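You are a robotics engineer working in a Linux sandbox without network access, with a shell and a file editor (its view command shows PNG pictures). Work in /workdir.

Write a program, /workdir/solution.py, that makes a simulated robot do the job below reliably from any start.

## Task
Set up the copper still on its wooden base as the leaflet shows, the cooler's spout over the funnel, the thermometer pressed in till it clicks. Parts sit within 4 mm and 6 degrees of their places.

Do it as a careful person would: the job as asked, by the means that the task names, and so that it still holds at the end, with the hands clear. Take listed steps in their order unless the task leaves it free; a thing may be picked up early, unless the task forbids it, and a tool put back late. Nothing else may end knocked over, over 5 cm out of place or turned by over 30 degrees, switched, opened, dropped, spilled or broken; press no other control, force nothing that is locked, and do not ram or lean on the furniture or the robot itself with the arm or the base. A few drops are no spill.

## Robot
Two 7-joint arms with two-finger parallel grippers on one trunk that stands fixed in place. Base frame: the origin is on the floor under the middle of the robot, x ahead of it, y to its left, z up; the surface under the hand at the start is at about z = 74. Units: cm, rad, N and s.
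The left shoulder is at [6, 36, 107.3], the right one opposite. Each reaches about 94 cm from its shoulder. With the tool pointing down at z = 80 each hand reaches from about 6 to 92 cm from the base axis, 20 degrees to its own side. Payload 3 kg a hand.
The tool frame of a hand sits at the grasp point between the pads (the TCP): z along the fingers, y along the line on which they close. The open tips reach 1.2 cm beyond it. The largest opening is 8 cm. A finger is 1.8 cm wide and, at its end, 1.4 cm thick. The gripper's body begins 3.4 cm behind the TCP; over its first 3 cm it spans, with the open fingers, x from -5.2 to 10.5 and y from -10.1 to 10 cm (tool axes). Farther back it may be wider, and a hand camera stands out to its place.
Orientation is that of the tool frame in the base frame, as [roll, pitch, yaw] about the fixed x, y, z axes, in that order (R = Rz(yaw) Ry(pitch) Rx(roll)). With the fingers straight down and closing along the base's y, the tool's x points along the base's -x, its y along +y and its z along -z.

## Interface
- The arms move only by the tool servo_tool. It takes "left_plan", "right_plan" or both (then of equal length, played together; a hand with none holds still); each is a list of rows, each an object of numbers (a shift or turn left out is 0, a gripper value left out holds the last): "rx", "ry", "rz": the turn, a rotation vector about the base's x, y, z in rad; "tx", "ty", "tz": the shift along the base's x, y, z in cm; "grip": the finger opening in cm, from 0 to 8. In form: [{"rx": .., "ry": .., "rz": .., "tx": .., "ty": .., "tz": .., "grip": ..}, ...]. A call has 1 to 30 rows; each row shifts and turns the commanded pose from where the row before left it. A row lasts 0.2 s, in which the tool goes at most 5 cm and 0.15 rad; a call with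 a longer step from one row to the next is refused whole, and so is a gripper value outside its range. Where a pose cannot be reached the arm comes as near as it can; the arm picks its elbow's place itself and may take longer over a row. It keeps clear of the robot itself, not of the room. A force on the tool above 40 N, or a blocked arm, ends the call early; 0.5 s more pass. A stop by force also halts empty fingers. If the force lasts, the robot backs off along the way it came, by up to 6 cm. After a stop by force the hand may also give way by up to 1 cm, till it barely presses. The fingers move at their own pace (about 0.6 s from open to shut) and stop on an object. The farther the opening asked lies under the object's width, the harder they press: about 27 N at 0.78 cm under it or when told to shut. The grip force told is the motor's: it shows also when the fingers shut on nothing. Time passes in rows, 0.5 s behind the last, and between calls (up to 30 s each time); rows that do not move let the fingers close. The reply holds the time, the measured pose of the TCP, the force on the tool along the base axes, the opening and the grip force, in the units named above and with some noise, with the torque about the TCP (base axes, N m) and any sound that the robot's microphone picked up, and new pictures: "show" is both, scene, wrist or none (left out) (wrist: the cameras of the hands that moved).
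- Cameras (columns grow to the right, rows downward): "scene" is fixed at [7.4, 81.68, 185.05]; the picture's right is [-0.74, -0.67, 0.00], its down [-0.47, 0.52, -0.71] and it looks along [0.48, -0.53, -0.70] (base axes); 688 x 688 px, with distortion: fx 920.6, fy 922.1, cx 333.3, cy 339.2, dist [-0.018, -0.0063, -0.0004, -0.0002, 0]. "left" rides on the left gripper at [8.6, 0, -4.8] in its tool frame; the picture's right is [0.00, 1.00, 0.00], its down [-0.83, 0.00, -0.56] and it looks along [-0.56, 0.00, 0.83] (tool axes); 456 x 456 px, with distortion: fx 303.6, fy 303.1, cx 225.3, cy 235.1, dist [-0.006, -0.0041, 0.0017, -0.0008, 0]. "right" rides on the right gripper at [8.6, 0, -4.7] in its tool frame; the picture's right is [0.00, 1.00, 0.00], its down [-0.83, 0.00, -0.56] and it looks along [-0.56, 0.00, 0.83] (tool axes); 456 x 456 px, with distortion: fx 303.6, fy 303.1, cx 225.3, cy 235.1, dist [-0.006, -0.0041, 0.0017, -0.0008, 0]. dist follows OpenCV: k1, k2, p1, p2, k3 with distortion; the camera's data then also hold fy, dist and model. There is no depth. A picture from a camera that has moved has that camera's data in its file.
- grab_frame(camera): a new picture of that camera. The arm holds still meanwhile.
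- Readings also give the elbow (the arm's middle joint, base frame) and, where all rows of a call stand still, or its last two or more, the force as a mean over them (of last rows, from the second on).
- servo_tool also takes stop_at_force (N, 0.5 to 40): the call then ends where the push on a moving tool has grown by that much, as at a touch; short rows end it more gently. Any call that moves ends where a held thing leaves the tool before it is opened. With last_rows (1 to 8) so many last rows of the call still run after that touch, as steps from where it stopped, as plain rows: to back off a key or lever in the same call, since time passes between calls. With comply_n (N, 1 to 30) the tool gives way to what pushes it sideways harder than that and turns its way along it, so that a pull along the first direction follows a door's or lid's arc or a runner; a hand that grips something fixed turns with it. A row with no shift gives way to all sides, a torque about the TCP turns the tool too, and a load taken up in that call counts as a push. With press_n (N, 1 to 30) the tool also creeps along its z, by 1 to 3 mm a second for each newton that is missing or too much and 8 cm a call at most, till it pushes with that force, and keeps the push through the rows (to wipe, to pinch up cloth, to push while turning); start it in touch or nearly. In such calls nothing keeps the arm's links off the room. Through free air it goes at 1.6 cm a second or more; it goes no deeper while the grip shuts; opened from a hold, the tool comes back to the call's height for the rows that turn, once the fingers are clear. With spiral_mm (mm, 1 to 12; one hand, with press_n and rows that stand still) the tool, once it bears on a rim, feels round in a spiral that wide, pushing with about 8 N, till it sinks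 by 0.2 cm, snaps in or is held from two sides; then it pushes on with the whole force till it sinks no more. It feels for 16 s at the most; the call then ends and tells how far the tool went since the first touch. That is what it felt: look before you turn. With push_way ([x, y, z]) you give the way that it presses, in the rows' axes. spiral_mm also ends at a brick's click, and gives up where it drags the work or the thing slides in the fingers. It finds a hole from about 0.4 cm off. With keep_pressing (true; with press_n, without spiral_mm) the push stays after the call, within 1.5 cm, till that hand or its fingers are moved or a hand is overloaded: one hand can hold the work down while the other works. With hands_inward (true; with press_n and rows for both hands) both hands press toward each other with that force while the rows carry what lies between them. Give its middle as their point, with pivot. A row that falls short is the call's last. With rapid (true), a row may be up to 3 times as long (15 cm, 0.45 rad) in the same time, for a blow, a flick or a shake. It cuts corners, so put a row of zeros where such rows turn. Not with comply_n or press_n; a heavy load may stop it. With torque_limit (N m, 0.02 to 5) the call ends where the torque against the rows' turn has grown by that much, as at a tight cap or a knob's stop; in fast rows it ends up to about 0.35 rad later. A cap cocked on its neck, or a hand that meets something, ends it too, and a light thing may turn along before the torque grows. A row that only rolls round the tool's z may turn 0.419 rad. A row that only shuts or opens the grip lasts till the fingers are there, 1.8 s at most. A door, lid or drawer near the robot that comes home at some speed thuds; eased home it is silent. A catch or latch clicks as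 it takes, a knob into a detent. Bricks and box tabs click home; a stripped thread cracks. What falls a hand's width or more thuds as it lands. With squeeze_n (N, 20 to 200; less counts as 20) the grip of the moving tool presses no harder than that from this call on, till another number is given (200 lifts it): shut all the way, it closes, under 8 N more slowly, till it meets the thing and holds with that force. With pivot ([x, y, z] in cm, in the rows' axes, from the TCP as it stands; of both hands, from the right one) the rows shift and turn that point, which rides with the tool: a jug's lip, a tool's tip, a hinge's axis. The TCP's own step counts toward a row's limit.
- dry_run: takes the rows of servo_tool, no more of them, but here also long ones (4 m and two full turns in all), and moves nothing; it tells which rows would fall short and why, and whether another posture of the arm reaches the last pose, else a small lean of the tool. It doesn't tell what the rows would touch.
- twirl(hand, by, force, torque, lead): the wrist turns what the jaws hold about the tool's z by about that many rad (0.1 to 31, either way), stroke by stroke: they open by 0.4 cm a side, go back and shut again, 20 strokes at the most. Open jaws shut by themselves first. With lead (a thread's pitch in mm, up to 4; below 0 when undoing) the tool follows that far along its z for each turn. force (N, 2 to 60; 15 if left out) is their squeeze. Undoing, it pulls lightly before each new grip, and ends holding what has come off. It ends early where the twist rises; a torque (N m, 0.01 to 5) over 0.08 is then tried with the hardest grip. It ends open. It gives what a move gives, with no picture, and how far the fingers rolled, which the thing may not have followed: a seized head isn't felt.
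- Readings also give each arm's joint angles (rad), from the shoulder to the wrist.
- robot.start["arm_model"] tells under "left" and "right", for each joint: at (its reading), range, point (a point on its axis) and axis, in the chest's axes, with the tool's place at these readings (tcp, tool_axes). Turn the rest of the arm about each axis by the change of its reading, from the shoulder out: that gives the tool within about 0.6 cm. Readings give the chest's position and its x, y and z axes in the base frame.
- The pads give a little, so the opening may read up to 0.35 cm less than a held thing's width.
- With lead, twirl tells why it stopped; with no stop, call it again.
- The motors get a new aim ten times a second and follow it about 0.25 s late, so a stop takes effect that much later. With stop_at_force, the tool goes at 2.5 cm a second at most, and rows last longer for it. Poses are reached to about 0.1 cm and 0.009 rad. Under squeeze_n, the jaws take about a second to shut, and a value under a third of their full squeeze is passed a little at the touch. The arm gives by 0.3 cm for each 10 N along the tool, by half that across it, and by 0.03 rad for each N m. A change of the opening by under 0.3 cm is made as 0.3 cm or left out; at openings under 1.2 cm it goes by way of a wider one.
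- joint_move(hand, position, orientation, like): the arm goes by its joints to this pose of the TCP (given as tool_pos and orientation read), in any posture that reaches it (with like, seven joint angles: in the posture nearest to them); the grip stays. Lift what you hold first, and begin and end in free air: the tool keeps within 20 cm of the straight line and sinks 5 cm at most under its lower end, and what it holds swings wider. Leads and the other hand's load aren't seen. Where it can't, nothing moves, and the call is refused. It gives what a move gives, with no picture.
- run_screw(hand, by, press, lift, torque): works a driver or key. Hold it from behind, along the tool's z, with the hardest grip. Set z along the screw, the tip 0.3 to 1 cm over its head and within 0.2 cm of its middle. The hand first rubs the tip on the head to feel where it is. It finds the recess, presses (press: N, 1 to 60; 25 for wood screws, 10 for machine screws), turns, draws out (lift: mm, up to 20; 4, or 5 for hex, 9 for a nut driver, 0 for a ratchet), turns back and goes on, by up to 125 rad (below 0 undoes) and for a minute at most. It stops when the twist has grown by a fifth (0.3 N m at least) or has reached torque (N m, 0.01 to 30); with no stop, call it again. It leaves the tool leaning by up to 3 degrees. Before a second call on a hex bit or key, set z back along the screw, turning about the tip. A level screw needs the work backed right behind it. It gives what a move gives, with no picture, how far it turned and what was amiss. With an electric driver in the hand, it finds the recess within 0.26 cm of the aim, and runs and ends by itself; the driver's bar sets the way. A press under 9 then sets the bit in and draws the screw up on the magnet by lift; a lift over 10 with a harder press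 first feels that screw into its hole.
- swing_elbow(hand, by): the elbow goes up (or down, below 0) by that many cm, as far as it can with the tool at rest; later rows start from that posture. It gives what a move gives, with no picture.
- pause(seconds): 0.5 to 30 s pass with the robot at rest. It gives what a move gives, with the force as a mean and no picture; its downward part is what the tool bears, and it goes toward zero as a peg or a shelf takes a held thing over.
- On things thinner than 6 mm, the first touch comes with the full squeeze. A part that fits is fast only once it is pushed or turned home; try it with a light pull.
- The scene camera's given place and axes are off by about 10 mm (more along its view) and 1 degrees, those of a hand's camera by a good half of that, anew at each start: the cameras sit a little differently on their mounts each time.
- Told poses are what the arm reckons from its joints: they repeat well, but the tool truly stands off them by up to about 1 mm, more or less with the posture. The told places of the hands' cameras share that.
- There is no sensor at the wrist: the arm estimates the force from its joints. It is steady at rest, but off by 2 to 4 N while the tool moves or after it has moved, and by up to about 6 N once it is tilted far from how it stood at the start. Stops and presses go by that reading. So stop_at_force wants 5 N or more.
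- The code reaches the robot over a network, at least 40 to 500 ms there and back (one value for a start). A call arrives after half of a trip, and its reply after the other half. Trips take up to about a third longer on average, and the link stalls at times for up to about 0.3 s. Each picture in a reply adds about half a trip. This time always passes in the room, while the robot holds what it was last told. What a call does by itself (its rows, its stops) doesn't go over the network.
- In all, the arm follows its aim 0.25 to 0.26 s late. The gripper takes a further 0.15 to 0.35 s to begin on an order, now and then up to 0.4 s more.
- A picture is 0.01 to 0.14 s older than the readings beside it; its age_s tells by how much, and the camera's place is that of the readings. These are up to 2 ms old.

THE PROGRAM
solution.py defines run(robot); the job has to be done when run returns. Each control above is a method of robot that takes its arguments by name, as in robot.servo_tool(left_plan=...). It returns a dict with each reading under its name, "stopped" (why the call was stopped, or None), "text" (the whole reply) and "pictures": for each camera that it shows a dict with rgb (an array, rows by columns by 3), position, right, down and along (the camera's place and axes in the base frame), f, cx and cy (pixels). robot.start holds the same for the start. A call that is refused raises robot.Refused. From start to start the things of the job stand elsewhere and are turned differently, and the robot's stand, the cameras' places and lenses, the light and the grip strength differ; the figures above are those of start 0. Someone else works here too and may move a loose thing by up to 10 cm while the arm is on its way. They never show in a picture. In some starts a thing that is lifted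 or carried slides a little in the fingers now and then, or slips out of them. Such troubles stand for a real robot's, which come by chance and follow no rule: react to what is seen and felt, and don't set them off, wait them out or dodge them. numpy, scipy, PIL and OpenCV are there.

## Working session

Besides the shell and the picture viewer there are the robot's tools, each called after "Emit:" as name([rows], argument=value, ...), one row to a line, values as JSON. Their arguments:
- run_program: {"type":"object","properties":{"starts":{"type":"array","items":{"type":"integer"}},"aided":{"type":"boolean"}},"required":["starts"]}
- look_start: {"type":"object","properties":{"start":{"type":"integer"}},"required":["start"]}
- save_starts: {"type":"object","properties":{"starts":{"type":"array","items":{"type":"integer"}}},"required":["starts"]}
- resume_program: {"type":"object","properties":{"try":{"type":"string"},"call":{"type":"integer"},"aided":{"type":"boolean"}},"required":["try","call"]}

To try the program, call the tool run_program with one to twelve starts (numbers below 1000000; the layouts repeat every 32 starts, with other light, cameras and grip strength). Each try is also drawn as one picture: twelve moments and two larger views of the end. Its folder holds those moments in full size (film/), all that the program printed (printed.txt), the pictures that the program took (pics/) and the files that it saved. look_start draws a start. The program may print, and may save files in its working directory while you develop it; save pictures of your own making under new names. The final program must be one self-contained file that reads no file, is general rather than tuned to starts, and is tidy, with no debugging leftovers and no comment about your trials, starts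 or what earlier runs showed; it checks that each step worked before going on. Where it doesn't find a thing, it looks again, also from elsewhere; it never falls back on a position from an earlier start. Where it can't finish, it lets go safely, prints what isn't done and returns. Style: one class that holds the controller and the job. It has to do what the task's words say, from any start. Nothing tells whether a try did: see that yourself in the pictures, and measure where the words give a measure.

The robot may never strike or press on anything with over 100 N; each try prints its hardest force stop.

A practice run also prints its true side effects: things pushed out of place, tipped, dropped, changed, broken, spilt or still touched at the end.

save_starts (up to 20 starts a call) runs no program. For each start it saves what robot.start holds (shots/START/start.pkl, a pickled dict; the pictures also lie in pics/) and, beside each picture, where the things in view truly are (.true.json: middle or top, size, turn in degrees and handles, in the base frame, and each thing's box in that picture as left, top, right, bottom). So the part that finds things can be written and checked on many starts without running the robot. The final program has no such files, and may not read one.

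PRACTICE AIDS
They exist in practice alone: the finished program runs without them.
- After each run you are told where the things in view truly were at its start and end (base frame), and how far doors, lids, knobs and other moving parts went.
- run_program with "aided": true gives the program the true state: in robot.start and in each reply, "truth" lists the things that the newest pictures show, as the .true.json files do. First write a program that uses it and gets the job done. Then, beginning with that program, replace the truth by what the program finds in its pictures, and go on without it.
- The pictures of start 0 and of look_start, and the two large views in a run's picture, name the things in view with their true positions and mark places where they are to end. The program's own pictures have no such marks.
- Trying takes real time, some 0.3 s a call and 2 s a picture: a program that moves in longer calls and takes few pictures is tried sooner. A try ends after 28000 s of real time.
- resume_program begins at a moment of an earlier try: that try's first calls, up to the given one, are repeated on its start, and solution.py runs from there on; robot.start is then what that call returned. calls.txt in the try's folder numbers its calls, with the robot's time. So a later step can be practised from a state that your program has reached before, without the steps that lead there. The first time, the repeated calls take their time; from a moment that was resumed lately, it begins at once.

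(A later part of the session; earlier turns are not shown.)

```bash
cd /workdir && sed -n 1,420p solution.py
```

```text
"""Set up the copper still on its wooden base, in the order of the leaflet.

Every thing has a small 3-D model. The hand cameras find it by its colours and edges, then fit the model's outline
to the edges in the pictures; the same fit calibrates the cameras and follows a part while it is in the fingers.
Each part is gripped so that the hand has room at both ends of its way, lowered by touch, and checked in a picture.
A part that has been moved or has fallen is looked for and, if need be, stood up first. Units: cm, rad, N.
"""
from collections import Counter
from itertools import product
from types import SimpleNamespace as Record

import cv2
import numpy as np
from scipy.ndimage import maximum_filter1d
from scipy.optimize import least_squares
from scipy.spatial import cKDTree
from scipy.spatial.transform import Rotation


# ---------------------------------------------------------------- poses (4 x 4 matrices)

DOWN = np.diag([-1.0, 1, -1, 1])


def pose(shift=(0, 0, 0), turn=(0, 0, 0)):
    T = np.eye(4)
    T[:3, :3] = cv2.Rodrigues(np.array(turn, float))[0]
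    T[:3, 3] = shift
    return T


def spin(angle):
    return pose(turn=(0, 0, angle))


def inverse(T):
    out = np.eye(4)
    out[:3, :3] = T[:3, :3].T
    out[:3, 3] = -T[:3, :3].T @ T[:3, 3]
    return out


def apply(T, points):
    return np.asarray(points, float) @ T[:3, :3].T + T[:3, 3]


def raised(T, height):
    return pose((0, 0, height)) @ T


def backed(tool, distance):
    return tool @ pose((0, 0, -distance))


def difference(start, end):
    """The shift and the turn, about the base axes, that lead from one pose to another."""
    return end[:3, 3] - start[:3, 3], Rotation.from_matrix(end[:3, :3] @ start[:3, :3].T).as_rotvec()


def heading(T):
    return np.arctan2(T[1, 0], T[0, 0])


def lean(T):
    return np.arccos(np.clip(T[2, 2], -1, 1))


def upper_side(T):
    """The turn about a frame's z axis at which its side faces up."""
    return np.arctan2(T[2, 1], T[2, 0]) if lean(T) > 1e-3 else 0.0


def upright(T):
    return pose(T[:3, 3], (0, 0, heading(T)))


def wrap(angle, period=2 * np.pi):
    return (angle + period / 2) % period - period / 2


def lattice(*axes):
    return np.stack(np.meshgrid(*axes), -1).reshape(-1, len(axes))


def unit(v):
    return v / (np.linalg.norm(v, axis=-1, keepdims=True) + 1e-12)


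# ---------------------------------------------------------------- models of the things

def skin(rings, paints, crease=0.6):
    """Faces and edges of a surface through rings of points; one paint letter for each band."""
    count, sides = rings.shape[:2]
    paints = np.array(list(paints.ljust(count - 1, paints[-1])))
    onward = np.roll(rings, -1, axis=1)
    a, b, c, d = rings[:-1], onward[:-1], onward[1:], rings[1:]
    normal = unit(np.cross(c - a, d - b))
    beside = np.roll(normal, 1, axis=1)
    closed = np.allclose(rings[0], rings[-1])
    below = np.concatenate([normal[-1:] if closed else normal[:1], normal])
    above = np.concatenate([normal, normal[-1:]])
    sharp = (below * above).sum(-1) < np.cos(crease)
    sharp[1:-1] |= (paints[1:] != paints[:-1])[:, None]
    last = count - closed

    def flat(*arrays):
        return np.concatenate([array.reshape(-1, *array.shape[2:]) for array in arrays])

    return dict(faces=flat(np.stack([a, b, c], 2), np.stack([a, c, d], 2)), normals=flat(normal, normal),
                paints=np.tile(np.repeat(paints, sides), 2),
                start=flat(rings[:last], a), end=flat(onward[:last], d),
                side1=flat(below[:last], beside), side2=flat(above[:last], normal),
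                sharp=flat(sharp[:last], (beside * normal).sum(-1) < 0.2))


def circle(sides):
    """A polygon whose mean radius is 1."""
    angle = np.arange(sides) * 2 * np.pi / sides
    return np.array([np.cos(angle), np.sin(angle)]) * (1 + 3.3 / sides ** 2)


def lathe(profile, paints, at=(0, 0, 0)):
    """A body of revolution; its (radius, height) profile runs up the outside."""
    radius, height = np.array(profile, float).T
    cos, sin = circle(int(np.clip(8 * round(radius.max() + 1.7), 16, 48)))
    rings = np.stack([np.outer(radius, cos), np.outer(radius, sin), np.outer(height, np.ones_like(cos))], -1)
    return skin(rings + at, paints)


def tube(path, radius, paint, across, sides=12):
    path = np.array(path, float)
    steps = unit(np.diff(path, axis=0))
    along = unit(np.r_[steps[:1], steps[1:] + steps[:-1], steps[-1:]])
    u = unit(np.cross(across, along))
    cos, sin = radius * circle(sides)[..., None]
    return skin(path[:, None] + u[:, None] * cos + np.cross(along, u)[:, None] * sin, paint, crease=2)


def box(low, high, paint, T=np.eye(4)):
    (x0, y0, z0), (x1, y1, z1) = low, high
    corners = np.array([[x0, y0], [x1, y0], [x1, y1], [x0, y1]])
    middle = np.tile(corners.mean(0), (4, 1))
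    levels = (middle, z0), (corners, z0), (corners, z1), (middle, z1)
    return skin(apply(T, [np.c_[xy, np.full(4, z)] for xy, z in levels]), paint)


def solid(*pieces):
    """Joins pieces into one shape, with evenly spread points on its surface."""
    shape = Record(**{key: np.concatenate([piece[key] for piece in pieces]) for key in pieces[0]})
    a, b, c = shape.faces.transpose(1, 0, 2)
    area = np.linalg.norm(np.cross(b - a, c - a), axis=1) / 2
    random = np.random.default_rng(0)
    count = int(max(600, 5 * area.sum()))
    face = random.choice(len(area), count, p=area / area.sum())
    shape.spots = (shape.faces[face] * random.dirichlet((1, 1, 1), count)[..., None]).sum(1)
    shape.spot_normals, shape.spot_paints = shape.normals[face], shape.paints[face]
    real = area > 1e-6
    shape.faces, shape.normals, shape.paints = shape.faces[real], shape.normals[real], shape.paints[real]
    shape.middle = (shape.spots.min(0) + shape.spots.max(0)) / 2
    shape.radius = np.linalg.norm(shape.spots - shape.middle, axis=1).max()
    return shape


def helix(radius, pitch, top, angles):
    return np.c_[radius * np.cos(angles), radius * np.sin(angles), top + pitch * (angles - angles[-1]) / (2 * np.pi)]


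# Paints: b brass, c copper, d dark wood, g green, k black, o light wood, s steel, t teal, u blue, w white.
COIL_TOP = lathe([(0.35, 8.49), (1.13, 9.08), (1.13, 11.19), (0.82, 11.19), (0.61, 10.97), (0.61, 9.4), (0, 9.4)],
                 "cbbbbc")
SOCKET = solid(COIL_TOP)
SHAPES = dict(
    base=solid(
        box((-14.96, -9.48, 0), (14.96, 9.48, 1.85), "d"),
        lathe([(4.2, 2), (4.2, 2.51), (2.45, 2.51), (2.45, 2)], "b", at=(-7.5, 3, 0)),
        lathe([(2.9, 2), (2.9, 2.48), (2.5, 2.48), (2.5, 2)], "b", at=(7.5, -5.5, 0)),
        lathe([(2.79, 2), (2.79, 2.43), (0.96, 3.18), (0.96, 9.13), (4.58, 9.13), (4.58, 10.5), (4.22, 10.5),
               (4.03, 10.16), (4.03, 9.5), (0, 9.5)], "k", at=(7.5, 3, 0))),
    burner=solid(lathe([(0, 0), (2.39, 0), (2.39, 2.13), (0.69, 2.75), (0.69, 3.25), (0.38, 3.25), (0.38, 3.86),
                        (0, 3.86)], "bbbbbw")),
    stove=solid(
        lathe([(4.3, 0), (4.63, 0), (4.63, 1.19), (4.3, 1.19), (4.3, 0)], "k"),
        lathe([(4.3, 4.6), (4.63, 4.6), (4.63, 6.16), (4.3, 6.16), (4.3, 4.6)], "k"),
        *(box((4.34, -0.48, 1.1), (4.61, 0.48, 4.7), "k", spin(k * np.pi / 3)) for k in range(6))),
    pot=solid(lathe([(0, 0), (3.9, 0), (4.2, 0.3), (4.2, 0.8), (5.1, 1.35), (5.38, 2), (5.55, 2.7), (5.55, 3.4),
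                     (5.47, 4.1), (5.14, 4.9), (4.69, 5.5), (4.12, 6.1), (3.3, 6.7), (2.45, 7.12), (2.45, 9.8),
                     (2.25, 9.8), (2.25, 6), (0, 6)], "c")),
    sieve=solid(lathe([(0, 0), (1.87, 0), (2.13, 0.33), (2.13, 4.02), (2.47, 4.02), (2.47, 4.32), (1.96, 4.32),
                       (0.59, 4.46), (0.59, 6.6), (0.39, 6.81), (0, 6.81)], "ssssssgs")),
    dome=solid(lathe([(0, 0), (2.87, 0), (2.87, 1.46), (3.43, 2.1), (3.78, 2.9), (3.73, 3.7), (3.26, 4.7), (2.13, 5.7),
                      (1.14, 6.47), (1.14, 8.6), (0.82, 8.6), (0.61, 8.4), (0.61, 6), (0, 6)], "ccccccccbbbc")),
    flask=solid(lathe([(0, 0), (2.39, 0), (2.39, 1.55), (1.1, 3.4), (1.1, 4.67), (0.74, 4.67), (0.74, 3), (0, 3)],
                      "t")),
    funnel=solid(lathe([(0, 0), (0.45, 0), (0.68, 0.3), (0.68, 0.87), (1.92, 1.9), (1.92, 2.75), (1.95, 2.84),
                        (1.69, 2.84), (1.69, 2.02), (0, 1)], "sssssuus")),
    cooler=solid(
        lathe([(0, 0), (3.97, 0), (3.97, 8.44), (3.73, 8.44), (3.73, 0.3), (0, 0.3)], "c"),
        *(lathe([(3.9, z), (4.04, z), (4.04, z + 0.4), (3.9, z + 0.4)], "b") for z in (2.12, 6.72)),
        tube([(0, -3.9, 0.83), (0, -7.91, 0.71), (0, -8.51, 0.33)], 0.37, "b", across=(1, 0, 0))),
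    coil=solid(
        tube(helix(3.21, 1.09, 6.25, np.linspace(-32, 0.3, 100)), 0.35, "c", across=(0, 0, 1), sides=8),
        tube([(3.08, 0.95, 6.25), (1.2, 2.02, 6.49), (0.24, 0.34, 7.11), (0, 0, 7.95), (0, 0, 8.7)], 0.35, "c",
             across=(1, -0.1, 0), sides=8),
        lathe([(3.52, 0), (3.52, 0.25), (2.74, 0.25), (2.74, 0), (3.52, 0)], "c"),
        COIL_TOP),
    pipe=solid(
        lathe([(0, 3.6), (0.38, 3.6), (0.55, 3.95), (0.55, 5), (1.04, 5), (1.04, 5.58), (0.77, 5.58), (0.77, 9.18),
               (0.44, 9.18), (0.27, 8.93), (0.27, 7), (0, 7)], "bbbbbbc", at=(-7.5, 0, 0)),
        lathe([(0, 0), (0.38, 0), (0.55, 0.35), (0.55, 1.4), (1.04, 1.4), (1.04, 1.98), (0, 1.98)], "b",
              at=(7.5, 0, 0)),
        tube([(-6.84, 0, 6.45), (-3.46, 0, 8.34), (1.57, 0, 7.78), (6.95, 0, 4.87), (7.5, 0, 3.78), (7.5, 0, 1.9)],
             0.56, "c", across=(0, 1, 0))),
    thermometer=solid(lathe([(0, 0), (0.22, 0.3), (0.22, 2.1), (0.7, 2.1), (0.7, 3.07), (1.69, 3.07), (1.69, 4.27),
                             (1.48, 4.43), (0, 4.43)], "ssbbsssw")),
    holder=solid(box((-9.78, -3.18, 0), (-5.51, 3.18, 6.54), "o"), box((-5.51, -3.18, 0), (9.78, 3.18, 2.94), "o")),
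    block=solid(box((-4.98, -2.49, 0), (4.98, 2.49, 2.96), "o")),
)


# Mean and spread of (log red/green, log blue/green, log brightness) against the table top.
COLOURS = dict(
    b=((0.25, -0.63, -0.55), (0.09, 0.20, 0.55)), c=((0.52, -0.48, -0.75), (0.14, 0.22, 0.70)),
    d=((0.24, -0.24, -0.65), (0.05, 0.07, 0.45)), g=((-0.16, -0.31, -0.80), (0.06, 0.10, 0.50)),
    k=((0.00, 0.00, -1.25), (0.07, 0.09, 0.38)), o=((0.20, -0.34, -0.40), (0.05, 0.09, 0.45)),
    s=((0.00, -0.04, -0.30), (0.06, 0.10, 0.45)), t=((-0.27, -0.04, -0.05), (0.11, 0.07, 0.50)),
    u=((0.00, 0.27, -0.55), (0.07, 0.13, 0.50)), w=((-0.02, 0.01, 0.30), (0.05, 0.06, 0.30)),
)


# ---------------------------------------------------------------- the leaflet

# What stands in which rack until it is taken.
RACKS = dict(holder=dict(pipe=pose((0, 0, 1.6))),
             block=dict(funnel=pose((2.7, 0, 1.9)), thermometer=pose((-2.7, 0, 0.88))))


def step(hand, on, seat, depth, grip, width, folds=0, wall=0.0):
    """One step of the leaflet: the part sits at `seat` in the frame of the part `on`, `depth` below where it
    first touches. It is held at the height `grip`, where it is `width` thick: across its axis, or by its wall
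    at the radius `wall`. It fits in `folds` turns about its axis (0: in any)."""
    return Record(hand=hand, on=on, seat=seat, depth=depth, grip=grip, width=width, folds=folds, wall=wall)


STEPS = dict(
    burner=step("left", "base", (-7.5, 3, 2.0), 0.6, 2.05, 4.72),
    stove=step("left", "base", (-7.5, 3, 2.0), 0.6, 5.4, 0.42, folds=6, wall=4.49),
    pot=step("left", "stove", (0, 0, 5.2), 1.0, 8.9, 4.9),
    sieve=step("left", "pot", (0, 0, 5.8), 4.0, 6.1, 1.1),
    dome=step("left", "pot", (0, 0, 8.9), 1.2, 7.9, 2.28),
    flask=step("left", "base", (7.5, -5.5, 2.0), 0.6, 4.6, 2.13),
    funnel=step("right", "flask", (0, 0, 3.6), 1.1, 2.55, 3.72),
    cooler=step("right", "base", (7.5, 3, 9.5), 1.0, 7.5, 0.38, folds=1, wall=3.87),
    coil=step("right", "cooler", (0, 0, 0.4), 8.1, 10.3, 2.24),
    pipe=step("right", "dome", (7.5, 0, 3.6), 1.4, 8.09, 1.1, folds=1),
    thermometer=step("left", "pipe", (-7.5, 0, 7.1), 2.1, 3.7, 3.31),
)
SUPPORTS = {name: [part.on] + ["coil"] * (name == "pipe") for name, part in STEPS.items()}
RACK_OF = {name: rack for rack, names in RACKS.items() for name in names}

# The things that stand on the table, the plainest to see first, and the symmetry of those that aren't round.
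LOOSE = "pot", "cooler", "stove", "holder", "block", "dome", "coil", "burner", "sieve", "flask"
KEYED = {"base": 1, "holder": 1, "block": 1, "pipe": 1, "cooler": 1, "stove": 6, "coil": 1}

# For fallen parts: other places to hold them (frame, width, wall), best first, and the lean at which they lie.
OTHER_HOLDS = dict(
    stove=[(pose((0, 0, 0.76)) @ DOWN, 0.42, 4.49)],
    sieve=[(pose((0, 0, 1.5)) @ DOWN, 4.24, 0)],
    dome=[(pose((0, 0, 0.1)) @ DOWN, 5.7, 0)],
    flask=[(pose((0, 0, 1.4)), 4.72, 0)],
    funnel=[(pose((0, 0, -0.35)) @ DOWN, 1.3, 0), (pose((0, 0, 3.35)), 0.5, 1.68)],
    coil=[(pose((0, 0, 1.2)) @ DOWN, 7.05, 0), (pose((0, 0, 0.8)) @ DOWN, 0.85, 3.12)],
    pipe=[(pose((3.2, 0, 6.9), (0, 2.07, 0)), 1.1, 0), (pose((-0.8, 0, 8.04), (0, 1.68, 0)), 1.1, 0),
          (pose((7.42, 0, 3.35), (0, -0.12, 0)), 1.25, 0)],
    thermometer=[(pose((0, 0, 1.65)) @ DOWN, 1.36, 0)])
LYING = dict(pot=2.1, dome=2.1, flask=1.97, sieve=1.47, pipe=1.69)


def resting(name, T):
    """A part turned as T, with its middle over the origin and its lowest point on it."""
    shape = SHAPES[name]
    return pose(-np.r_[apply(T, shape.middle)[:2], apply(T, shape.spots)[:, 2].min()]) @ T


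def placements(spots, count):
    return np.array([pose(spot, (0, 0, 2 * np.pi * k / count)) for spot in spots for k in range(count)])


def any_way_up(name, pitch=0.22):
    """Evenly spread ways in which a fallen part may lie."""
    turns = []
    for tip in np.linspace(0, np.pi, 1 + 2 * round(np.pi / 2 / pitch)):
        for yaw in np.linspace(0, 2 * np.pi, max(1, round(2 * np.pi * np.sin(tip) / pitch)), endpoint=False):
            for twist in np.arange(0, 2 * np.pi, pitch) if name == "pipe" else [0]:
                turns.append(spin(yaw) @ pose(turn=(0, tip, 0)) @ spin(twist))
    return np.array([resting(name, T) for T in turns if name != "pipe" or abs(T[2, 0]) < 0.6])


# ---------------------------------------------------------------- the robot

SHOULDERS = dict(left=np.array([6, 36, 107.3]), right=np.array([6, -36, 107.3]))
OTHER = dict(left="right", right="left")
SIDE = dict(left=1, right=-1)
UPPER_ARM, FOREARM, WRIST_OFFSET, WRIST_TO_TCP = 32.66, 39.28, 8.8, 20.7
FULL_STRETCH = 71.6                     # from shoulder to wrist
ROLL_MIDDLE, ROLL_REACH = 0.78, 2.6     # the range of the wrist's roll
IMPOSSIBLE = 100                        # the cost that rules a grip out
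GAPE = 1.6                              # how much wider than a part the fingers open
TABLE = 74.05                           # the height of the table top
WORK_AREA = (48, 104), (-48, 58)        # the part of it that is searched, in x and y

FINGER = solid(box((-1.05, -0.05, -1.1), (1.05, 1.6, 1.35), "k"), box((-1.3, 0.6, -4), (1.3, 2.7, -0.3), "w"))
PALM = solid(box((-2.8, -10.3, -11), (2.8, 10.3, -3.4), "w"), box((-5.3, -5.3, -30), (5.3, 5.3, -11), "w"))

# Balls (x, y, z, radius) that cover the hand and, from its pad outward, a finger.
HAND_BALLS = np.array(
    [(x, y, -4.8, 1.35) for x in (-0.9, 0.9) for y in np.linspace(-8.8, 8.8, 13)]
    + [(0, y, -8, 2.9) for y in np.linspace(-7.4, 7.4, 7)]
    + [(-3.7, y, z, 1.6) for y in (-0.8, 0.8) for z in (-5, -7)]
    + [(8.9, y, -5.9, 1.35) for y in (-1.3, 1.3)]
    + [(9.4, 0, -8, 2), (6, 0, -8.2, 1.35), (0, 0, -14, 5.2), (0, 0, -20, 5.5), (0, 0, -26, 6)])
FINGER_BALLS = np.array(
    [(x, y, 1.1, 0.1) for x in (-0.85, 0.85) for y in (0.1, 1.3)]
    + [(x, 0.72, z, 0.72) for x in (-0.35, 0.35) for z in (0.48, -0.6)] + [(0, 1.3, -2.2, 1.3)])


def finger_balls(opening):
    one = FINGER_BALLS + [0, opening / 2, 0, 0]
    return np.r_[one, one * [1, -1, 1, 1]]


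def hand_balls(opening):
    return np.r_[HAND_BALLS, finger_balls(opening)]


def headroom(tools, balls):
    """For each tool pose, how far its balls stay above the table."""
    return (tools[..., 2, :3] @ balls[:, :3].T - balls[:, 3]).min(-1) + tools[..., 2, 3] - TABLE


def distance_to(obstacles, tools, balls):
    """For each tool pose, the least distance (up to 3 cm) between its balls and a tree of points."""
    centres = np.einsum("nij,bj->nbi", tools[:, :3, :3], balls[:, :3]) + tools[:, None, :3, 3]
    gaps = np.empty(centres.shape[:2])
    for radius in set(balls[:, 3]):
        alike = balls[:, 3] == radius
        gaps[:, alike] = obstacles.query(centres[:, alike], distance_upper_bound=radius + 3)[0] - radius
    return gaps.min(1).clip(max=3)


def clearance(tools, balls, obstacles):
    return np.minimum(distance_to(obstacles, tools, balls), headroom(tools, balls))


def crowding(tools, width, obstacles):
    """What it costs to come so near the obstacles, with the fingers open round a part."""
    fingers, whole, cost = finger_balls(width + GAPE), hand_balls(width + GAPE), 0
    for poses, balls, margin in ((tools, HAND_BALLS, 2.0), (tools, fingers, 1.0), (backed(tools, 3.5), whole, 2.0),
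                                 (raised(backed(tools, 5), 4), whole, 1.5), (raised(tools, 4), whole, 1.0)):
        gap = clearance(poses, balls, obstacles)
        cost = cost + 3 * np.maximum(margin - gap, 0) ** 2 + IMPOSSIBLE * (gap < 0.1 * margin)
    return cost


def fouling(name, grips, width):
    """What it costs to come so near the part itself with the hand, and with more of the fingers than the pads."""
    own, fingers = cKDTree(SHAPES[name].spots), np.r_[finger_balls(width + GAPE), finger_balls(width + 0.7)]
    hand = distance_to(own, grips, HAND_BALLS)
    return 3 * np.maximum(1 - hand, 0) ** 2 + IMPOSSIBLE * ((hand < 0.1) | (distance_to(own, grips, fingers) < 0.15))


def tool_pose(point, yaw=0.0, tilt=0.0):
    """Fingers down, leaning by `tilt` so that they point away along the direction `yaw`."""
    return pose(point, (0, 0, yaw)) @ pose(turn=(0, -tilt, 0)) @ DOWN


def bearing(hand, point):
    way = np.asarray(point)[:2] - SHOULDERS[hand][:2]
    return np.arctan2(way[1], way[0])


def posture(hand, tools):
    """For tool poses: the distance from shoulder to wrist, the wrist's roll, how far it is bent back, and how
    squarely the fingers point away from the shoulder."""
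    z = tools[..., :3, 2]
    flange = tools[..., :3, 3] - WRIST_TO_TCP * z - SHOULDERS[hand]
    outward = unit(flange * [1, 1, 0])
    forward = unit(outward - (outward * z).sum(-1, keepdims=True) * z)
    across = flange - (flange * z).sum(-1, keepdims=True) * z
    far = np.linalg.norm(flange, axis=-1, keepdims=True) > 70
    wrist = flange - WRIST_OFFSET * np.where(far, unit(across), forward)
    stretch = np.linalg.norm(wrist, axis=-1)
    roll = np.arctan2((forward * tools[..., :3, 1]).sum(-1), -(forward * tools[..., :3, 0]).sum(-1))
    opening = np.clip((FOREARM ** 2 + stretch ** 2 - UPPER_ARM ** 2) / (2 * FOREARM * stretch), -1, 1)
    slope = np.arccos(opening) - np.arcsin(wrist[..., 2] / stretch) + 0.21
    away = (z * outward).sum(-1)
    return stretch, SIDE[hand] * roll, slope - np.arctan2(-z[..., 2], away), away


def strain(hand, tools, rise):
    """What it costs the arm to take these tool poses, and to go up and back from them."""
    cost = 0
    for poses in (tools, raised(tools, rise), backed(tools, 3.5)):
        stretch, roll, bend, away = posture(hand, poses)
        beyond = (stretch > FULL_STRETCH - 0.4) | (np.abs(wrap(roll - ROLL_MIDDLE)) > ROLL_REACH)
        beyond |= (bend > 0.5) & (away > 0.85)
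        cost = cost + (np.maximum(stretch - 66, 0) / 5) ** 2 + 0.4 * roll ** 2 + 20 * np.maximum(bend - 0.2, 0) ** 2
        cost = cost + 3 * IMPOSSIBLE * beyond
    return cost / 3


def reachable(hand, tools):
    """The poses, drawn toward the shoulder as far as the arm's length asks for."""
    tools = tools.copy()
    for _ in range(100):
        far = posture(hand, tools)[0] > FULL_STRETCH - 0.6
        if not far.any():
            break
        tools[..., :3, 3] -= 0.3 * far[..., None] * unit((tools[..., :3, 3] - SHOULDERS[hand]) * [1, 1, 0])
    return tools
```

Emit:
run_program(starts=[62,63,64,65,66,67,68,69,70,71], aided=false)

```text
start 62: the program ran to its end; ended at 487 s after 273 calls; force stops 0; side effects: none; picture: runs/027_start62/film.png
truly, at the start (base frame, cm): still base middle [76.0, 3.5, 79.2], turned -88.0 degrees; spirit burner middle [63.4, 24.5, 75.9], turned -90.0 degrees; stove ring middle [73.8, 30.9, 77.1], turned -96.0 degrees; copper pot middle [87.9, 28.4, 78.9], turned -84.0 degrees; rosemary sieve middle [61.3, 34.4, 77.4], turned -100.0 degrees; copper dome middle [68.0, 44.5, 78.3], turned -87.0 degrees; small flask middle [58.7, 12.8, 76.3], turned -103.0 degrees; small funnel middle [58.3, -1.4, 77.3], turned -82.0 degrees; copper cooler middle [80.6, -20.6, 78.2], turned -89.0 degrees; copper coil middle [82.0, -32.9, 79.6], turned -65.0 degrees; swan neck pipe middle [62.2, -24.5, 80.2], turned -79.0 degrees; thermometer middle [57.6, 4.0, 77.1], turned -82.0 degrees; pipe holder middle [62.2, -24.5, 77.3], turned -79.0 degrees; drilled block middle [57.9, 1.3, 75.5], turned -82.0 degrees
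truly, at the end (base frame, cm): still base middle [76.0, 3.5, 79.2], turned -88.0 degrees; spirit burner middle [78.7, 11.1, 77.9], turned -157.0 degrees; stove ring middle [78.8, 11.2, 79.1], turned -88.0 degrees; copper pot middle [78.9, 11.2, 86.1], turned -92.0 degrees; copper dome middle [78.9, 11.2, 94.4], turned -115.0 degrees; small flask middle [70.9, -4.2, 78.3], turned -110.0 degrees; small funnel middle [70.9, -4.1, 81.0], turned -98.0 degrees; copper cooler middle [77.0, -3.9, 87.7], turned -88.0 degrees; copper coil middle [79.4, -3.8, 89.5], turned -40.0 degrees; swan neck pipe middle [79.2, 3.8, 98.3], turned -88.0 degrees; thermometer middle [78.9, 11.3, 103.0], turned -68.0 degrees; pipe holder middle [62.2, -24.5, 77.3], turned -79.0 degrees

start 63: the program ran to its end; ended at 401 s after 274 calls; force stops 0; side effects: none; picture: runs/027_start63/film.png
truly, at the start (base frame, cm): still base middle [78.5, 5.9, 79.2], turned -83.0 degrees; spirit burner middle [59.5, 24.5, 75.9], turned -102.0 degrees; stove ring middle [71.4, 30.2, 77.1], turned -86.0 degrees; copper pot middle [85.1, 30.1, 78.9], turned -87.0 degrees; rosemary sieve middle [59.7, 35.8, 77.4], turned -73.0 degrees; copper dome middle [73.8, 42.3, 78.3], turned -96.0 degrees; small flask middle [58.8, 13.2, 76.3], turned -96.0 degrees; small funnel middle [62.6, -1.8, 77.3], turned -85.0 degrees; copper cooler middle [80.9, -19.4, 78.2], turned -80.0 degrees; copper coil middle [82.7, -31.0, 79.6], turned -107.0 degrees; swan neck pipe middle [61.3, -22.0, 80.2], turned -114.0 degrees; thermometer middle [62.1, 3.6, 77.1], turned -85.0 degrees; pipe holder middle [61.3, -22.0, 77.3], turned -114.0 degrees; drilled block middle [62.4, 0.9, 75.5],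 turned -85.0 degrees
truly, at the end (base frame, cm): still base middle [78.5, 5.9, 79.2], turned -83.0 degrees; spirit burner middle [80.5, 13.8, 77.9], turned -174.0 degrees; stove ring middle [80.6, 13.7, 79.1], turned -83.0 degrees; copper pot middle [80.6, 13.6, 86.1], turned -100.0 degrees; copper dome middle [80.5, 13.6, 94.4], turned -118.0 degrees; small flask middle [74.1, -2.2, 78.3], turned -89.0 degrees; small funnel middle [74.1, -2.2, 81.0], turned -114.0 degrees; copper cooler middle [80.1, -1.5, 87.7], turned -82.0 degrees; copper coil middle [82.5, -1.2, 89.5], turned -82.0 degrees; swan neck pipe middle [81.5, 6.2, 98.3], turned -82.0 degrees; thermometer middle [80.5, 13.7, 103.0], turned -64.0 degrees; pipe holder middle [61.3, -22.0, 77.3], turned -114.0 degrees

start 64: the program ran to its end; ended at 473 s after 275 calls; force stops 0; side effects: none; picture: runs/027_start64/film.png
truly, at the start (base frame, cm): still base middle [78.9, 3.4, 79.2], turned -88.0 degrees; spirit burner middle [63.1, 26.4, 75.9], turned -73.0 degrees; stove ring middle [73.0, 30.5, 77.1], turned -84.0 degrees; copper pot middle [92.3, 30.7, 78.9], turned -114.0 degrees; rosemary sieve middle [58.2, 35.9, 77.4], turned -110.0 degrees; copper dome middle [74.4, 45.8, 78.3], turned -64.0 degrees; small flask middle [61.8, 17.6, 76.3], turned -87.0 degrees; small funnel middle [61.5, -6.9, 77.3], turned -56.0 degrees; copper cooler middle [81.6, -19.9, 78.2], turned -91.0 degrees; copper coil middle [81.9, -31.3, 79.6], turned -97.0 degrees; swan neck pipe middle [66.9, -29.5, 80.2], turned -87.0 degrees; thermometer middle [58.4, -2.5, 77.1], turned -56.0 degrees; pipe holder middle [66.9, -29.5, 77.3], turned -87.0 degrees; drilled block middle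 [59.9, -4.7, 75.5], turned -56.0 degrees
truly, at the end (base frame, cm): still base middle [78.9, 3.4, 79.2], turned -88.0 degrees; spirit burner middle [81.6, 11.0, 77.9], turned -93.0 degrees; stove ring middle [81.7, 10.9, 79.1], turned -84.0 degrees; copper pot middle [81.7, 11.0, 86.1], turned -137.0 degrees; copper dome middle [81.7, 11.0, 94.4], turned -91.0 degrees; small flask middle [73.7, -4.3, 78.3], turned -96.0 degrees; small funnel middle [73.7, -4.3, 81.0], turned -98.0 degrees; copper cooler middle [79.7, -4.1, 87.7], turned -88.0 degrees; copper coil middle [82.1, -4.0, 89.5], turned -83.0 degrees; swan neck pipe middle [81.8, 3.6, 98.3], turned -88.0 degrees; thermometer middle [81.6, 11.1, 103.0], turned -71.0 degrees; pipe holder middle [66.9, -29.5, 77.3], turned -87.0 degrees

start 65: the program ran to its end; ended at 417 s after 274 calls; force stops 0; side effects: none; picture: runs/027_start65/film.png
truly, at the start (base frame, cm): still base middle [79.2, 4.1, 79.2], turned -83.0 degrees; spirit burner middle [59.8, 28.4, 75.9], turned -93.0 degrees; stove ring middle [71.0, 28.2, 77.1], turned -92.0 degrees; copper pot middle [84.2, 28.1, 78.9], turned -97.0 degrees; rosemary sieve middle [58.8, 39.2, 77.4], turned -95.0 degrees; copper dome middle [82.5, 45.3, 78.3], turned -118.0 degrees; small flask middle [63.6, 11.7, 76.3], turned -100.0 degrees; small funnel middle [58.0, -0.8, 77.3], turned -93.0 degrees; copper cooler middle [84.1, -19.9, 78.2], turned -83.0 degrees; copper coil middle [77.3, -33.0, 79.6], turned -70.0 degrees; swan neck pipe middle [62.1, -23.8, 80.2], turned -107.0 degrees; thermometer middle [58.3, 4.6, 77.1], turned -93.0 degrees; pipe holder middle [62.1, -23.8, 77.3], turned -107.0 degrees;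 drilled block middle [58.1, 1.9, 75.5], turned -93.0 degrees
truly, at the end (base frame, cm): still base middle [79.2, 4.1, 79.2], turned -83.0 degrees; spirit burner middle [81.3, 12.0, 77.9], turned -103.0 degrees; stove ring middle [81.3, 11.9, 79.1], turned -82.0 degrees; copper pot middle [81.3, 12.0, 86.1], turned -109.0 degrees; copper dome middle [81.3, 12.0, 94.4], turned -151.0 degrees; small flask middle [74.7, -4.0, 78.3], turned -103.0 degrees; small funnel middle [74.6, -3.9, 81.0], turned -114.0 degrees; copper cooler middle [80.8, -3.2, 87.7], turned -82.0 degrees; copper coil middle [83.2, -2.8, 89.5], turned -45.0 degrees; swan neck pipe middle [82.2, 4.6, 98.3], turned -83.0 degrees; thermometer middle [81.2, 12.0, 103.0], turned -74.0 degrees; pipe holder middle [62.1, -23.8, 77.3], turned -107.0 degrees

start 66: the program ran to its end; ended at 489 s after 279 calls; force stops 0; side effects: none; picture: runs/027_start66/film.png
truly, at the start (base frame, cm): still base middle [73.1, 4.0, 79.2], turned -91.0 degrees; spirit burner middle [59.8, 26.7, 75.9], turned -84.0 degrees; stove ring middle [70.3, 25.8, 77.1], turned -90.0 degrees; copper pot middle [95.1, 27.9, 78.9], turned -119.0 degrees; rosemary sieve middle [67.6, 36.2, 77.4], turned -107.0 degrees; copper dome middle [78.3, 40.2, 78.3], turned -65.0 degrees; small flask middle [57.4, 10.5, 76.3], turned -95.0 degrees; small funnel middle [59.0, -4.5, 77.3], turned -90.0 degrees; copper cooler middle [80.4, -20.1, 78.2], turned -86.0 degrees; copper coil middle [82.1, -33.9, 79.6], turned -125.0 degrees; swan neck pipe middle [68.0, -25.9, 80.2], turned -86.0 degrees; thermometer middle [59.1, 0.9, 77.1], turned -90.0 degrees; pipe holder middle [68.0, -25.9, 77.3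], turned -86.0 degrees; drilled block middle [59.1, -1.8, 75.5], turned -90.0 degrees
truly, at the end (base frame, cm): still base middle [73.1, 4.0, 79.2], turned -91.0 degrees; spirit burner middle [76.2, 11.5, 77.9], turned -106.0 degrees; stove ring middle [76.3, 11.4, 79.1], turned -91.0 degrees; copper pot middle [76.4, 11.3, 86.1], turned -130.0 degrees; copper dome middle [76.3, 11.4, 94.4], turned -86.0 degrees; small flask middle [67.5, -3.4, 78.3], turned -86.0 degrees; small funnel middle [67.4, -3.4, 81.0], turned -101.0 degrees; copper cooler middle [73.5, -3.4, 87.7], turned -91.0 degrees; copper coil middle [75.9, -3.6, 89.5], turned -100.0 degrees; swan neck pipe middle [76.1, 3.9, 98.3], turned -91.0 degrees; thermometer middle [76.3, 11.4, 103.0], turned -71.0 degrees; pipe holder middle [68.0, -25.9, 77.3], turned -86.0 degrees

start 67: the program ran to its end; ended at 467 s after 275 calls; force stops 0; side effects: none; picture: runs/027_start67/film.png
truly, at the start (base frame, cm): still base middle [78.5, 4.3, 79.2], turned -90.0 degrees; spirit burner middle [60.4, 28.3, 75.9], turned -73.0 degrees; stove ring middle [72.1, 28.9, 77.1], turned -97.0 degrees; copper pot middle [93.6, 28.4, 78.9], turned -78.0 degrees; rosemary sieve middle [60.5, 39.5, 77.4], turned -93.0 degrees; copper dome middle [77.4, 43.0, 78.3], turned -110.0 degrees; small flask middle [59.3, 12.1, 76.3], turned -110.0 degrees; small funnel middle [62.4, -2.0, 77.3], turned -107.0 degrees; copper cooler middle [81.7, -18.7, 78.2], turned -73.0 degrees; copper coil middle [82.7, -31.9, 79.6], turned -63.0 degrees; swan neck pipe middle [67.0, -26.0, 80.2], turned -76.0 degrees; thermometer middle [63.9, 3.2, 77.1], turned -107.0 degrees; pipe holder middle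 [67.0, -26.0, 77.3], turned -76.0 degrees; drilled block middle [63.2, 0.6, 75.5], turned -107.0 degrees
truly, at the end (base frame, cm): still base middle [78.5, 4.3, 79.2], turned -90.0 degrees; spirit burner middle [81.5, 11.9, 77.9], turned -143.0 degrees; stove ring middle [81.4, 11.8, 79.1], turned -90.0 degrees; copper pot middle [81.5, 11.8, 86.1], turned -97.0 degrees; copper dome middle [81.5, 11.8, 94.4], turned -140.0 degrees; small flask middle [73.1, -3.1, 78.3], turned -109.0 degrees; small funnel middle [73.1, -3.1, 81.0], turned -141.0 degrees; copper cooler middle [79.2, -3.1, 87.7], turned -90.0 degrees; copper coil middle [81.6, -3.2, 89.5], turned -51.0 degrees; swan neck pipe middle [81.5, 4.3, 98.3], turned -89.0 degrees; thermometer middle [81.4, 11.8, 103.0], turned -70.0 degrees; pipe holder middle [67.0, -26.0, 77.3], turned -76.0 degrees

start 68: the program ran to its end; ended at 461 s after 301 calls; force stops 0; side effects: none; picture: runs/027_start68/film.png
truly, at the start (base frame, cm): still base middle [76.4, 4.4, 79.2], turned -104.0 degrees; spirit burner middle [59.9, 26.5, 75.9], turned -84.0 degrees; stove ring middle [72.7, 28.7, 77.1], turned -85.0 degrees; copper pot middle [88.8, 32.5, 78.9], turned -81.0 degrees; rosemary sieve middle [60.2, 37.8, 77.4], turned -75.0 degrees; copper dome middle [75.1, 42.6, 78.3], turned -71.0 degrees; small flask middle [58.4, 9.4, 76.3], turned -95.0 degrees; small funnel middle [57.6, -8.0, 77.3], turned -93.0 degrees; copper cooler middle [82.8, -18.7, 78.2], turned -85.0 degrees; copper coil middle [84.5, -32.0, 79.6], turned -64.0 degrees; swan neck pipe middle [67.3, -27.0, 80.2], turned -85.0 degrees; thermometer middle [57.9, -2.6, 77.1], turned -93.0 degrees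; pipe holder middle [67.3, -27.0, 77.3], turned -85.0 degrees; drilled block middle [57.8, -5.3, 75.5], turned -93.0 degrees
truly, at the end (base frame, cm): still base middle [76.4, 4.4, 79.2], turned -104.0 degrees; spirit burner middle [81.1, 10.9, 77.9], turned -88.0 degrees; stove ring middle [81.2, 11.0, 79.1], turned -107.0 degrees; copper pot middle [81.3, 11.1, 86.1], turned -98.0 degrees; copper dome middle [81.3, 11.0, 94.4], turned -95.0 degrees; small flask middle [69.2, -1.6, 78.3], turned -79.0 degrees; small funnel middle [69.3, -1.6, 81.0], turned -114.0 degrees; copper cooler middle [75.1, -3.1, 87.7], turned -104.0 degrees; copper coil middle [77.4, -3.6, 89.5], turned -39.0 degrees; swan neck pipe middle [79.4, 3.7, 98.3], turned -105.0 degrees; thermometer middle [81.3, 10.9, 103.0], turned -75.0 degrees; pipe holder middle [67.3, -27.0, 77.3], turned -85.0 degrees

start 69: the program ran to its end; ended at 418 s after 275 calls; force stops 0; side effects: none; picture: runs/027_start69/film.png
truly, at the start (base frame, cm): still base middle [78.2, 3.5, 79.2], turned -84.0 degrees; spirit burner middle [61.3, 25.9, 75.9], turned -116.0 degrees; stove ring middle [74.6, 27.0, 77.1], turned -70.0 degrees; copper pot middle [91.1, 31.4, 78.9], turned -61.0 degrees; rosemary sieve middle [62.7, 37.6, 77.4], turned -69.0 degrees; copper dome middle [73.7, 42.6, 78.3], turned -77.0 degrees; small flask middle [56.4, 14.6, 76.3], turned -95.0 degrees; small funnel middle [57.7, -1.1, 77.3], turned -102.0 degrees; copper cooler middle [85.2, -19.5, 78.2], turned -80.0 degrees; copper coil middle [74.8, -31.9, 79.6], turned -110.0 degrees; swan neck pipe middle [63.7, -25.7, 80.2], turned -89.0 degrees; thermometer middle [58.8, 4.2, 77.1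], turned -102.0 degrees; pipe holder middle [63.7, -25.7, 77.3], turned -89.0 degrees; drilled block middle [58.2, 1.6, 75.5], turned -102.0 degrees
truly, at the end (base frame, cm): still base middle [78.2, 3.5, 79.2], turned -84.0 degrees; spirit burner middle [80.4, 11.3, 77.9], turned -170.0 degrees; stove ring middle [80.4, 11.3, 79.1], turned -84.0 degrees; copper pot middle [80.4, 11.2, 86.1], turned -75.0 degrees; copper dome middle [80.3, 11.3, 94.4], turned -101.0 degrees; small flask middle [73.6, -4.6, 78.3], turned -88.0 degrees; small funnel middle [73.6, -4.6, 81.0], turned -151.0 degrees; copper cooler middle [79.7, -3.9, 87.7], turned -84.0 degrees; copper coil middle [82.1, -3.6, 89.5], turned -89.0 degrees; swan neck pipe middle [81.2, 3.8, 98.3], turned -83.0 degrees; thermometer middle [80.3, 11.2, 103.0], turned -61.0 degrees; pipe holder middle [63.7, -25.7, 77.3], turned -89.0 degrees

start 70: the program ran to its end; ended at 441 s after 274 calls; force stops 0; side effects: none; picture: runs/027_start70/film.png
truly, at the start (base frame, cm): still base middle [77.7, 6.0, 79.2], turned -89.0 degrees; spirit burner middle [56.9, 22.2, 75.9], turned -100.0 degrees; stove ring middle [71.6, 29.9, 77.1], turned -97.0 degrees; copper pot middle [88.2, 33.1, 78.9], turned -77.0 degrees; rosemary sieve middle [57.9, 34.5, 77.4], turned -104.0 degrees; copper dome middle [68.6, 45.6, 78.3], turned -73.0 degrees; small flask middle [57.4, 11.2, 76.3], turned -73.0 degrees; small funnel middle [58.0, -4.4, 77.3], turned -84.0 degrees; copper cooler middle [86.6, -16.2, 78.2], turned -82.0 degrees; copper coil middle [74.0, -25.4, 79.6], turned -99.0 degrees; swan neck pipe middle [59.0, -22.0, 80.2], turned -82.0 degrees; thermometer middle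 [57.4, 0.9, 77.1], turned -84.0 degrees; pipe holder middle [59.0, -22.0, 77.3], turned -82.0 degrees; drilled block middle [57.7, -1.7, 75.5], turned -84.0 degrees
truly, at the end (base frame, cm): still base middle [77.7, 6.0, 79.2], turned -89.0 degrees; spirit burner middle [80.6, 13.5, 77.9], turned -99.0 degrees; stove ring middle [80.7, 13.6, 79.1], turned -89.0 degrees; copper pot middle [80.7, 13.6, 86.1], turned -96.0 degrees; copper dome middle [80.6, 13.6, 94.4], turned -102.0 degrees; small flask middle [72.3, -1.5, 78.3], turned -71.0 degrees; small funnel middle [72.2, -1.5, 81.0], turned -99.0 degrees; copper cooler middle [78.5, -1.5, 87.7], turned -90.0 degrees; copper coil middle [80.8, -1.4, 89.5], turned -89.0 degrees; swan neck pipe middle [80.7, 6.1, 98.3], turned -89.0 degrees; thermometer middle [80.6, 13.6, 103.0], turned -70.0 degrees; pipe holder middle [59.0, -22.0, 77.3], turned -82.0 degrees

start 71: the program ran to its end; ended at 417 s after 273 calls; force stops 0; side effects: none; picture: runs/027_start71/film.png
truly, at the start (base frame, cm): still base middle [75.4, 5.9, 79.2], turned -97.0 degrees; spirit burner middle [62.7, 27.0, 75.9], turned -77.0 degrees; stove ring middle [73.7, 30.2, 77.1], turned -84.0 degrees; copper pot middle [87.9, 31.1, 78.9], turned -98.0 degrees; rosemary sieve middle [66.4, 40.2, 77.4], turned -88.0 degrees; copper dome middle [75.3, 43.4, 78.3], turned -81.0 degrees; small flask middle [58.1, 8.4, 76.3], turned -91.0 degrees; small funnel middle [57.3, -9.1, 77.3], turned -92.0 degrees; copper cooler middle [86.8, -17.8, 78.2], turned -91.0 degrees; copper coil middle [80.4, -30.4, 79.6], turned -69.0 degrees; swan neck pipe middle [62.8, -24.0, 80.2], turned -100.0 degrees; thermometer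 middle [57.6, -3.7, 77.1], turned -92.0 degrees; pipe holder middle [62.8, -24.0, 77.3], turned -100.0 degrees; drilled block middle [57.5, -6.4, 75.5], turned -92.0 degrees
truly, at the end (base frame, cm): still base middle [75.4, 5.9, 79.2], turned -97.0 degrees; spirit burner middle [79.3, 13.0, 77.9], turned -104.0 degrees; stove ring middle [79.3, 12.9, 79.1], turned -97.0 degrees; copper pot middle [79.3, 12.9, 86.1], turned -115.0 degrees; copper dome middle [79.3, 12.9, 94.4], turned -108.0 degrees; small flask middle [69.0, -0.9, 78.3], turned -68.0 degrees; small funnel middle [69.0, -0.9, 81.0], turned -155.0 degrees; copper cooler middle [75.1, -1.6, 87.7], turned -97.0 degrees; copper coil middle [77.5, -1.9, 89.5], turned -49.0 degrees; swan neck pipe middle [78.4, 5.5, 98.3], turned -97.0 degrees; thermometer middle [79.3, 13.0, 103.0], turned -65.0 degrees; pipe holder middle [62.8, -24.0, 77.3], turned -100.0 degrees
```

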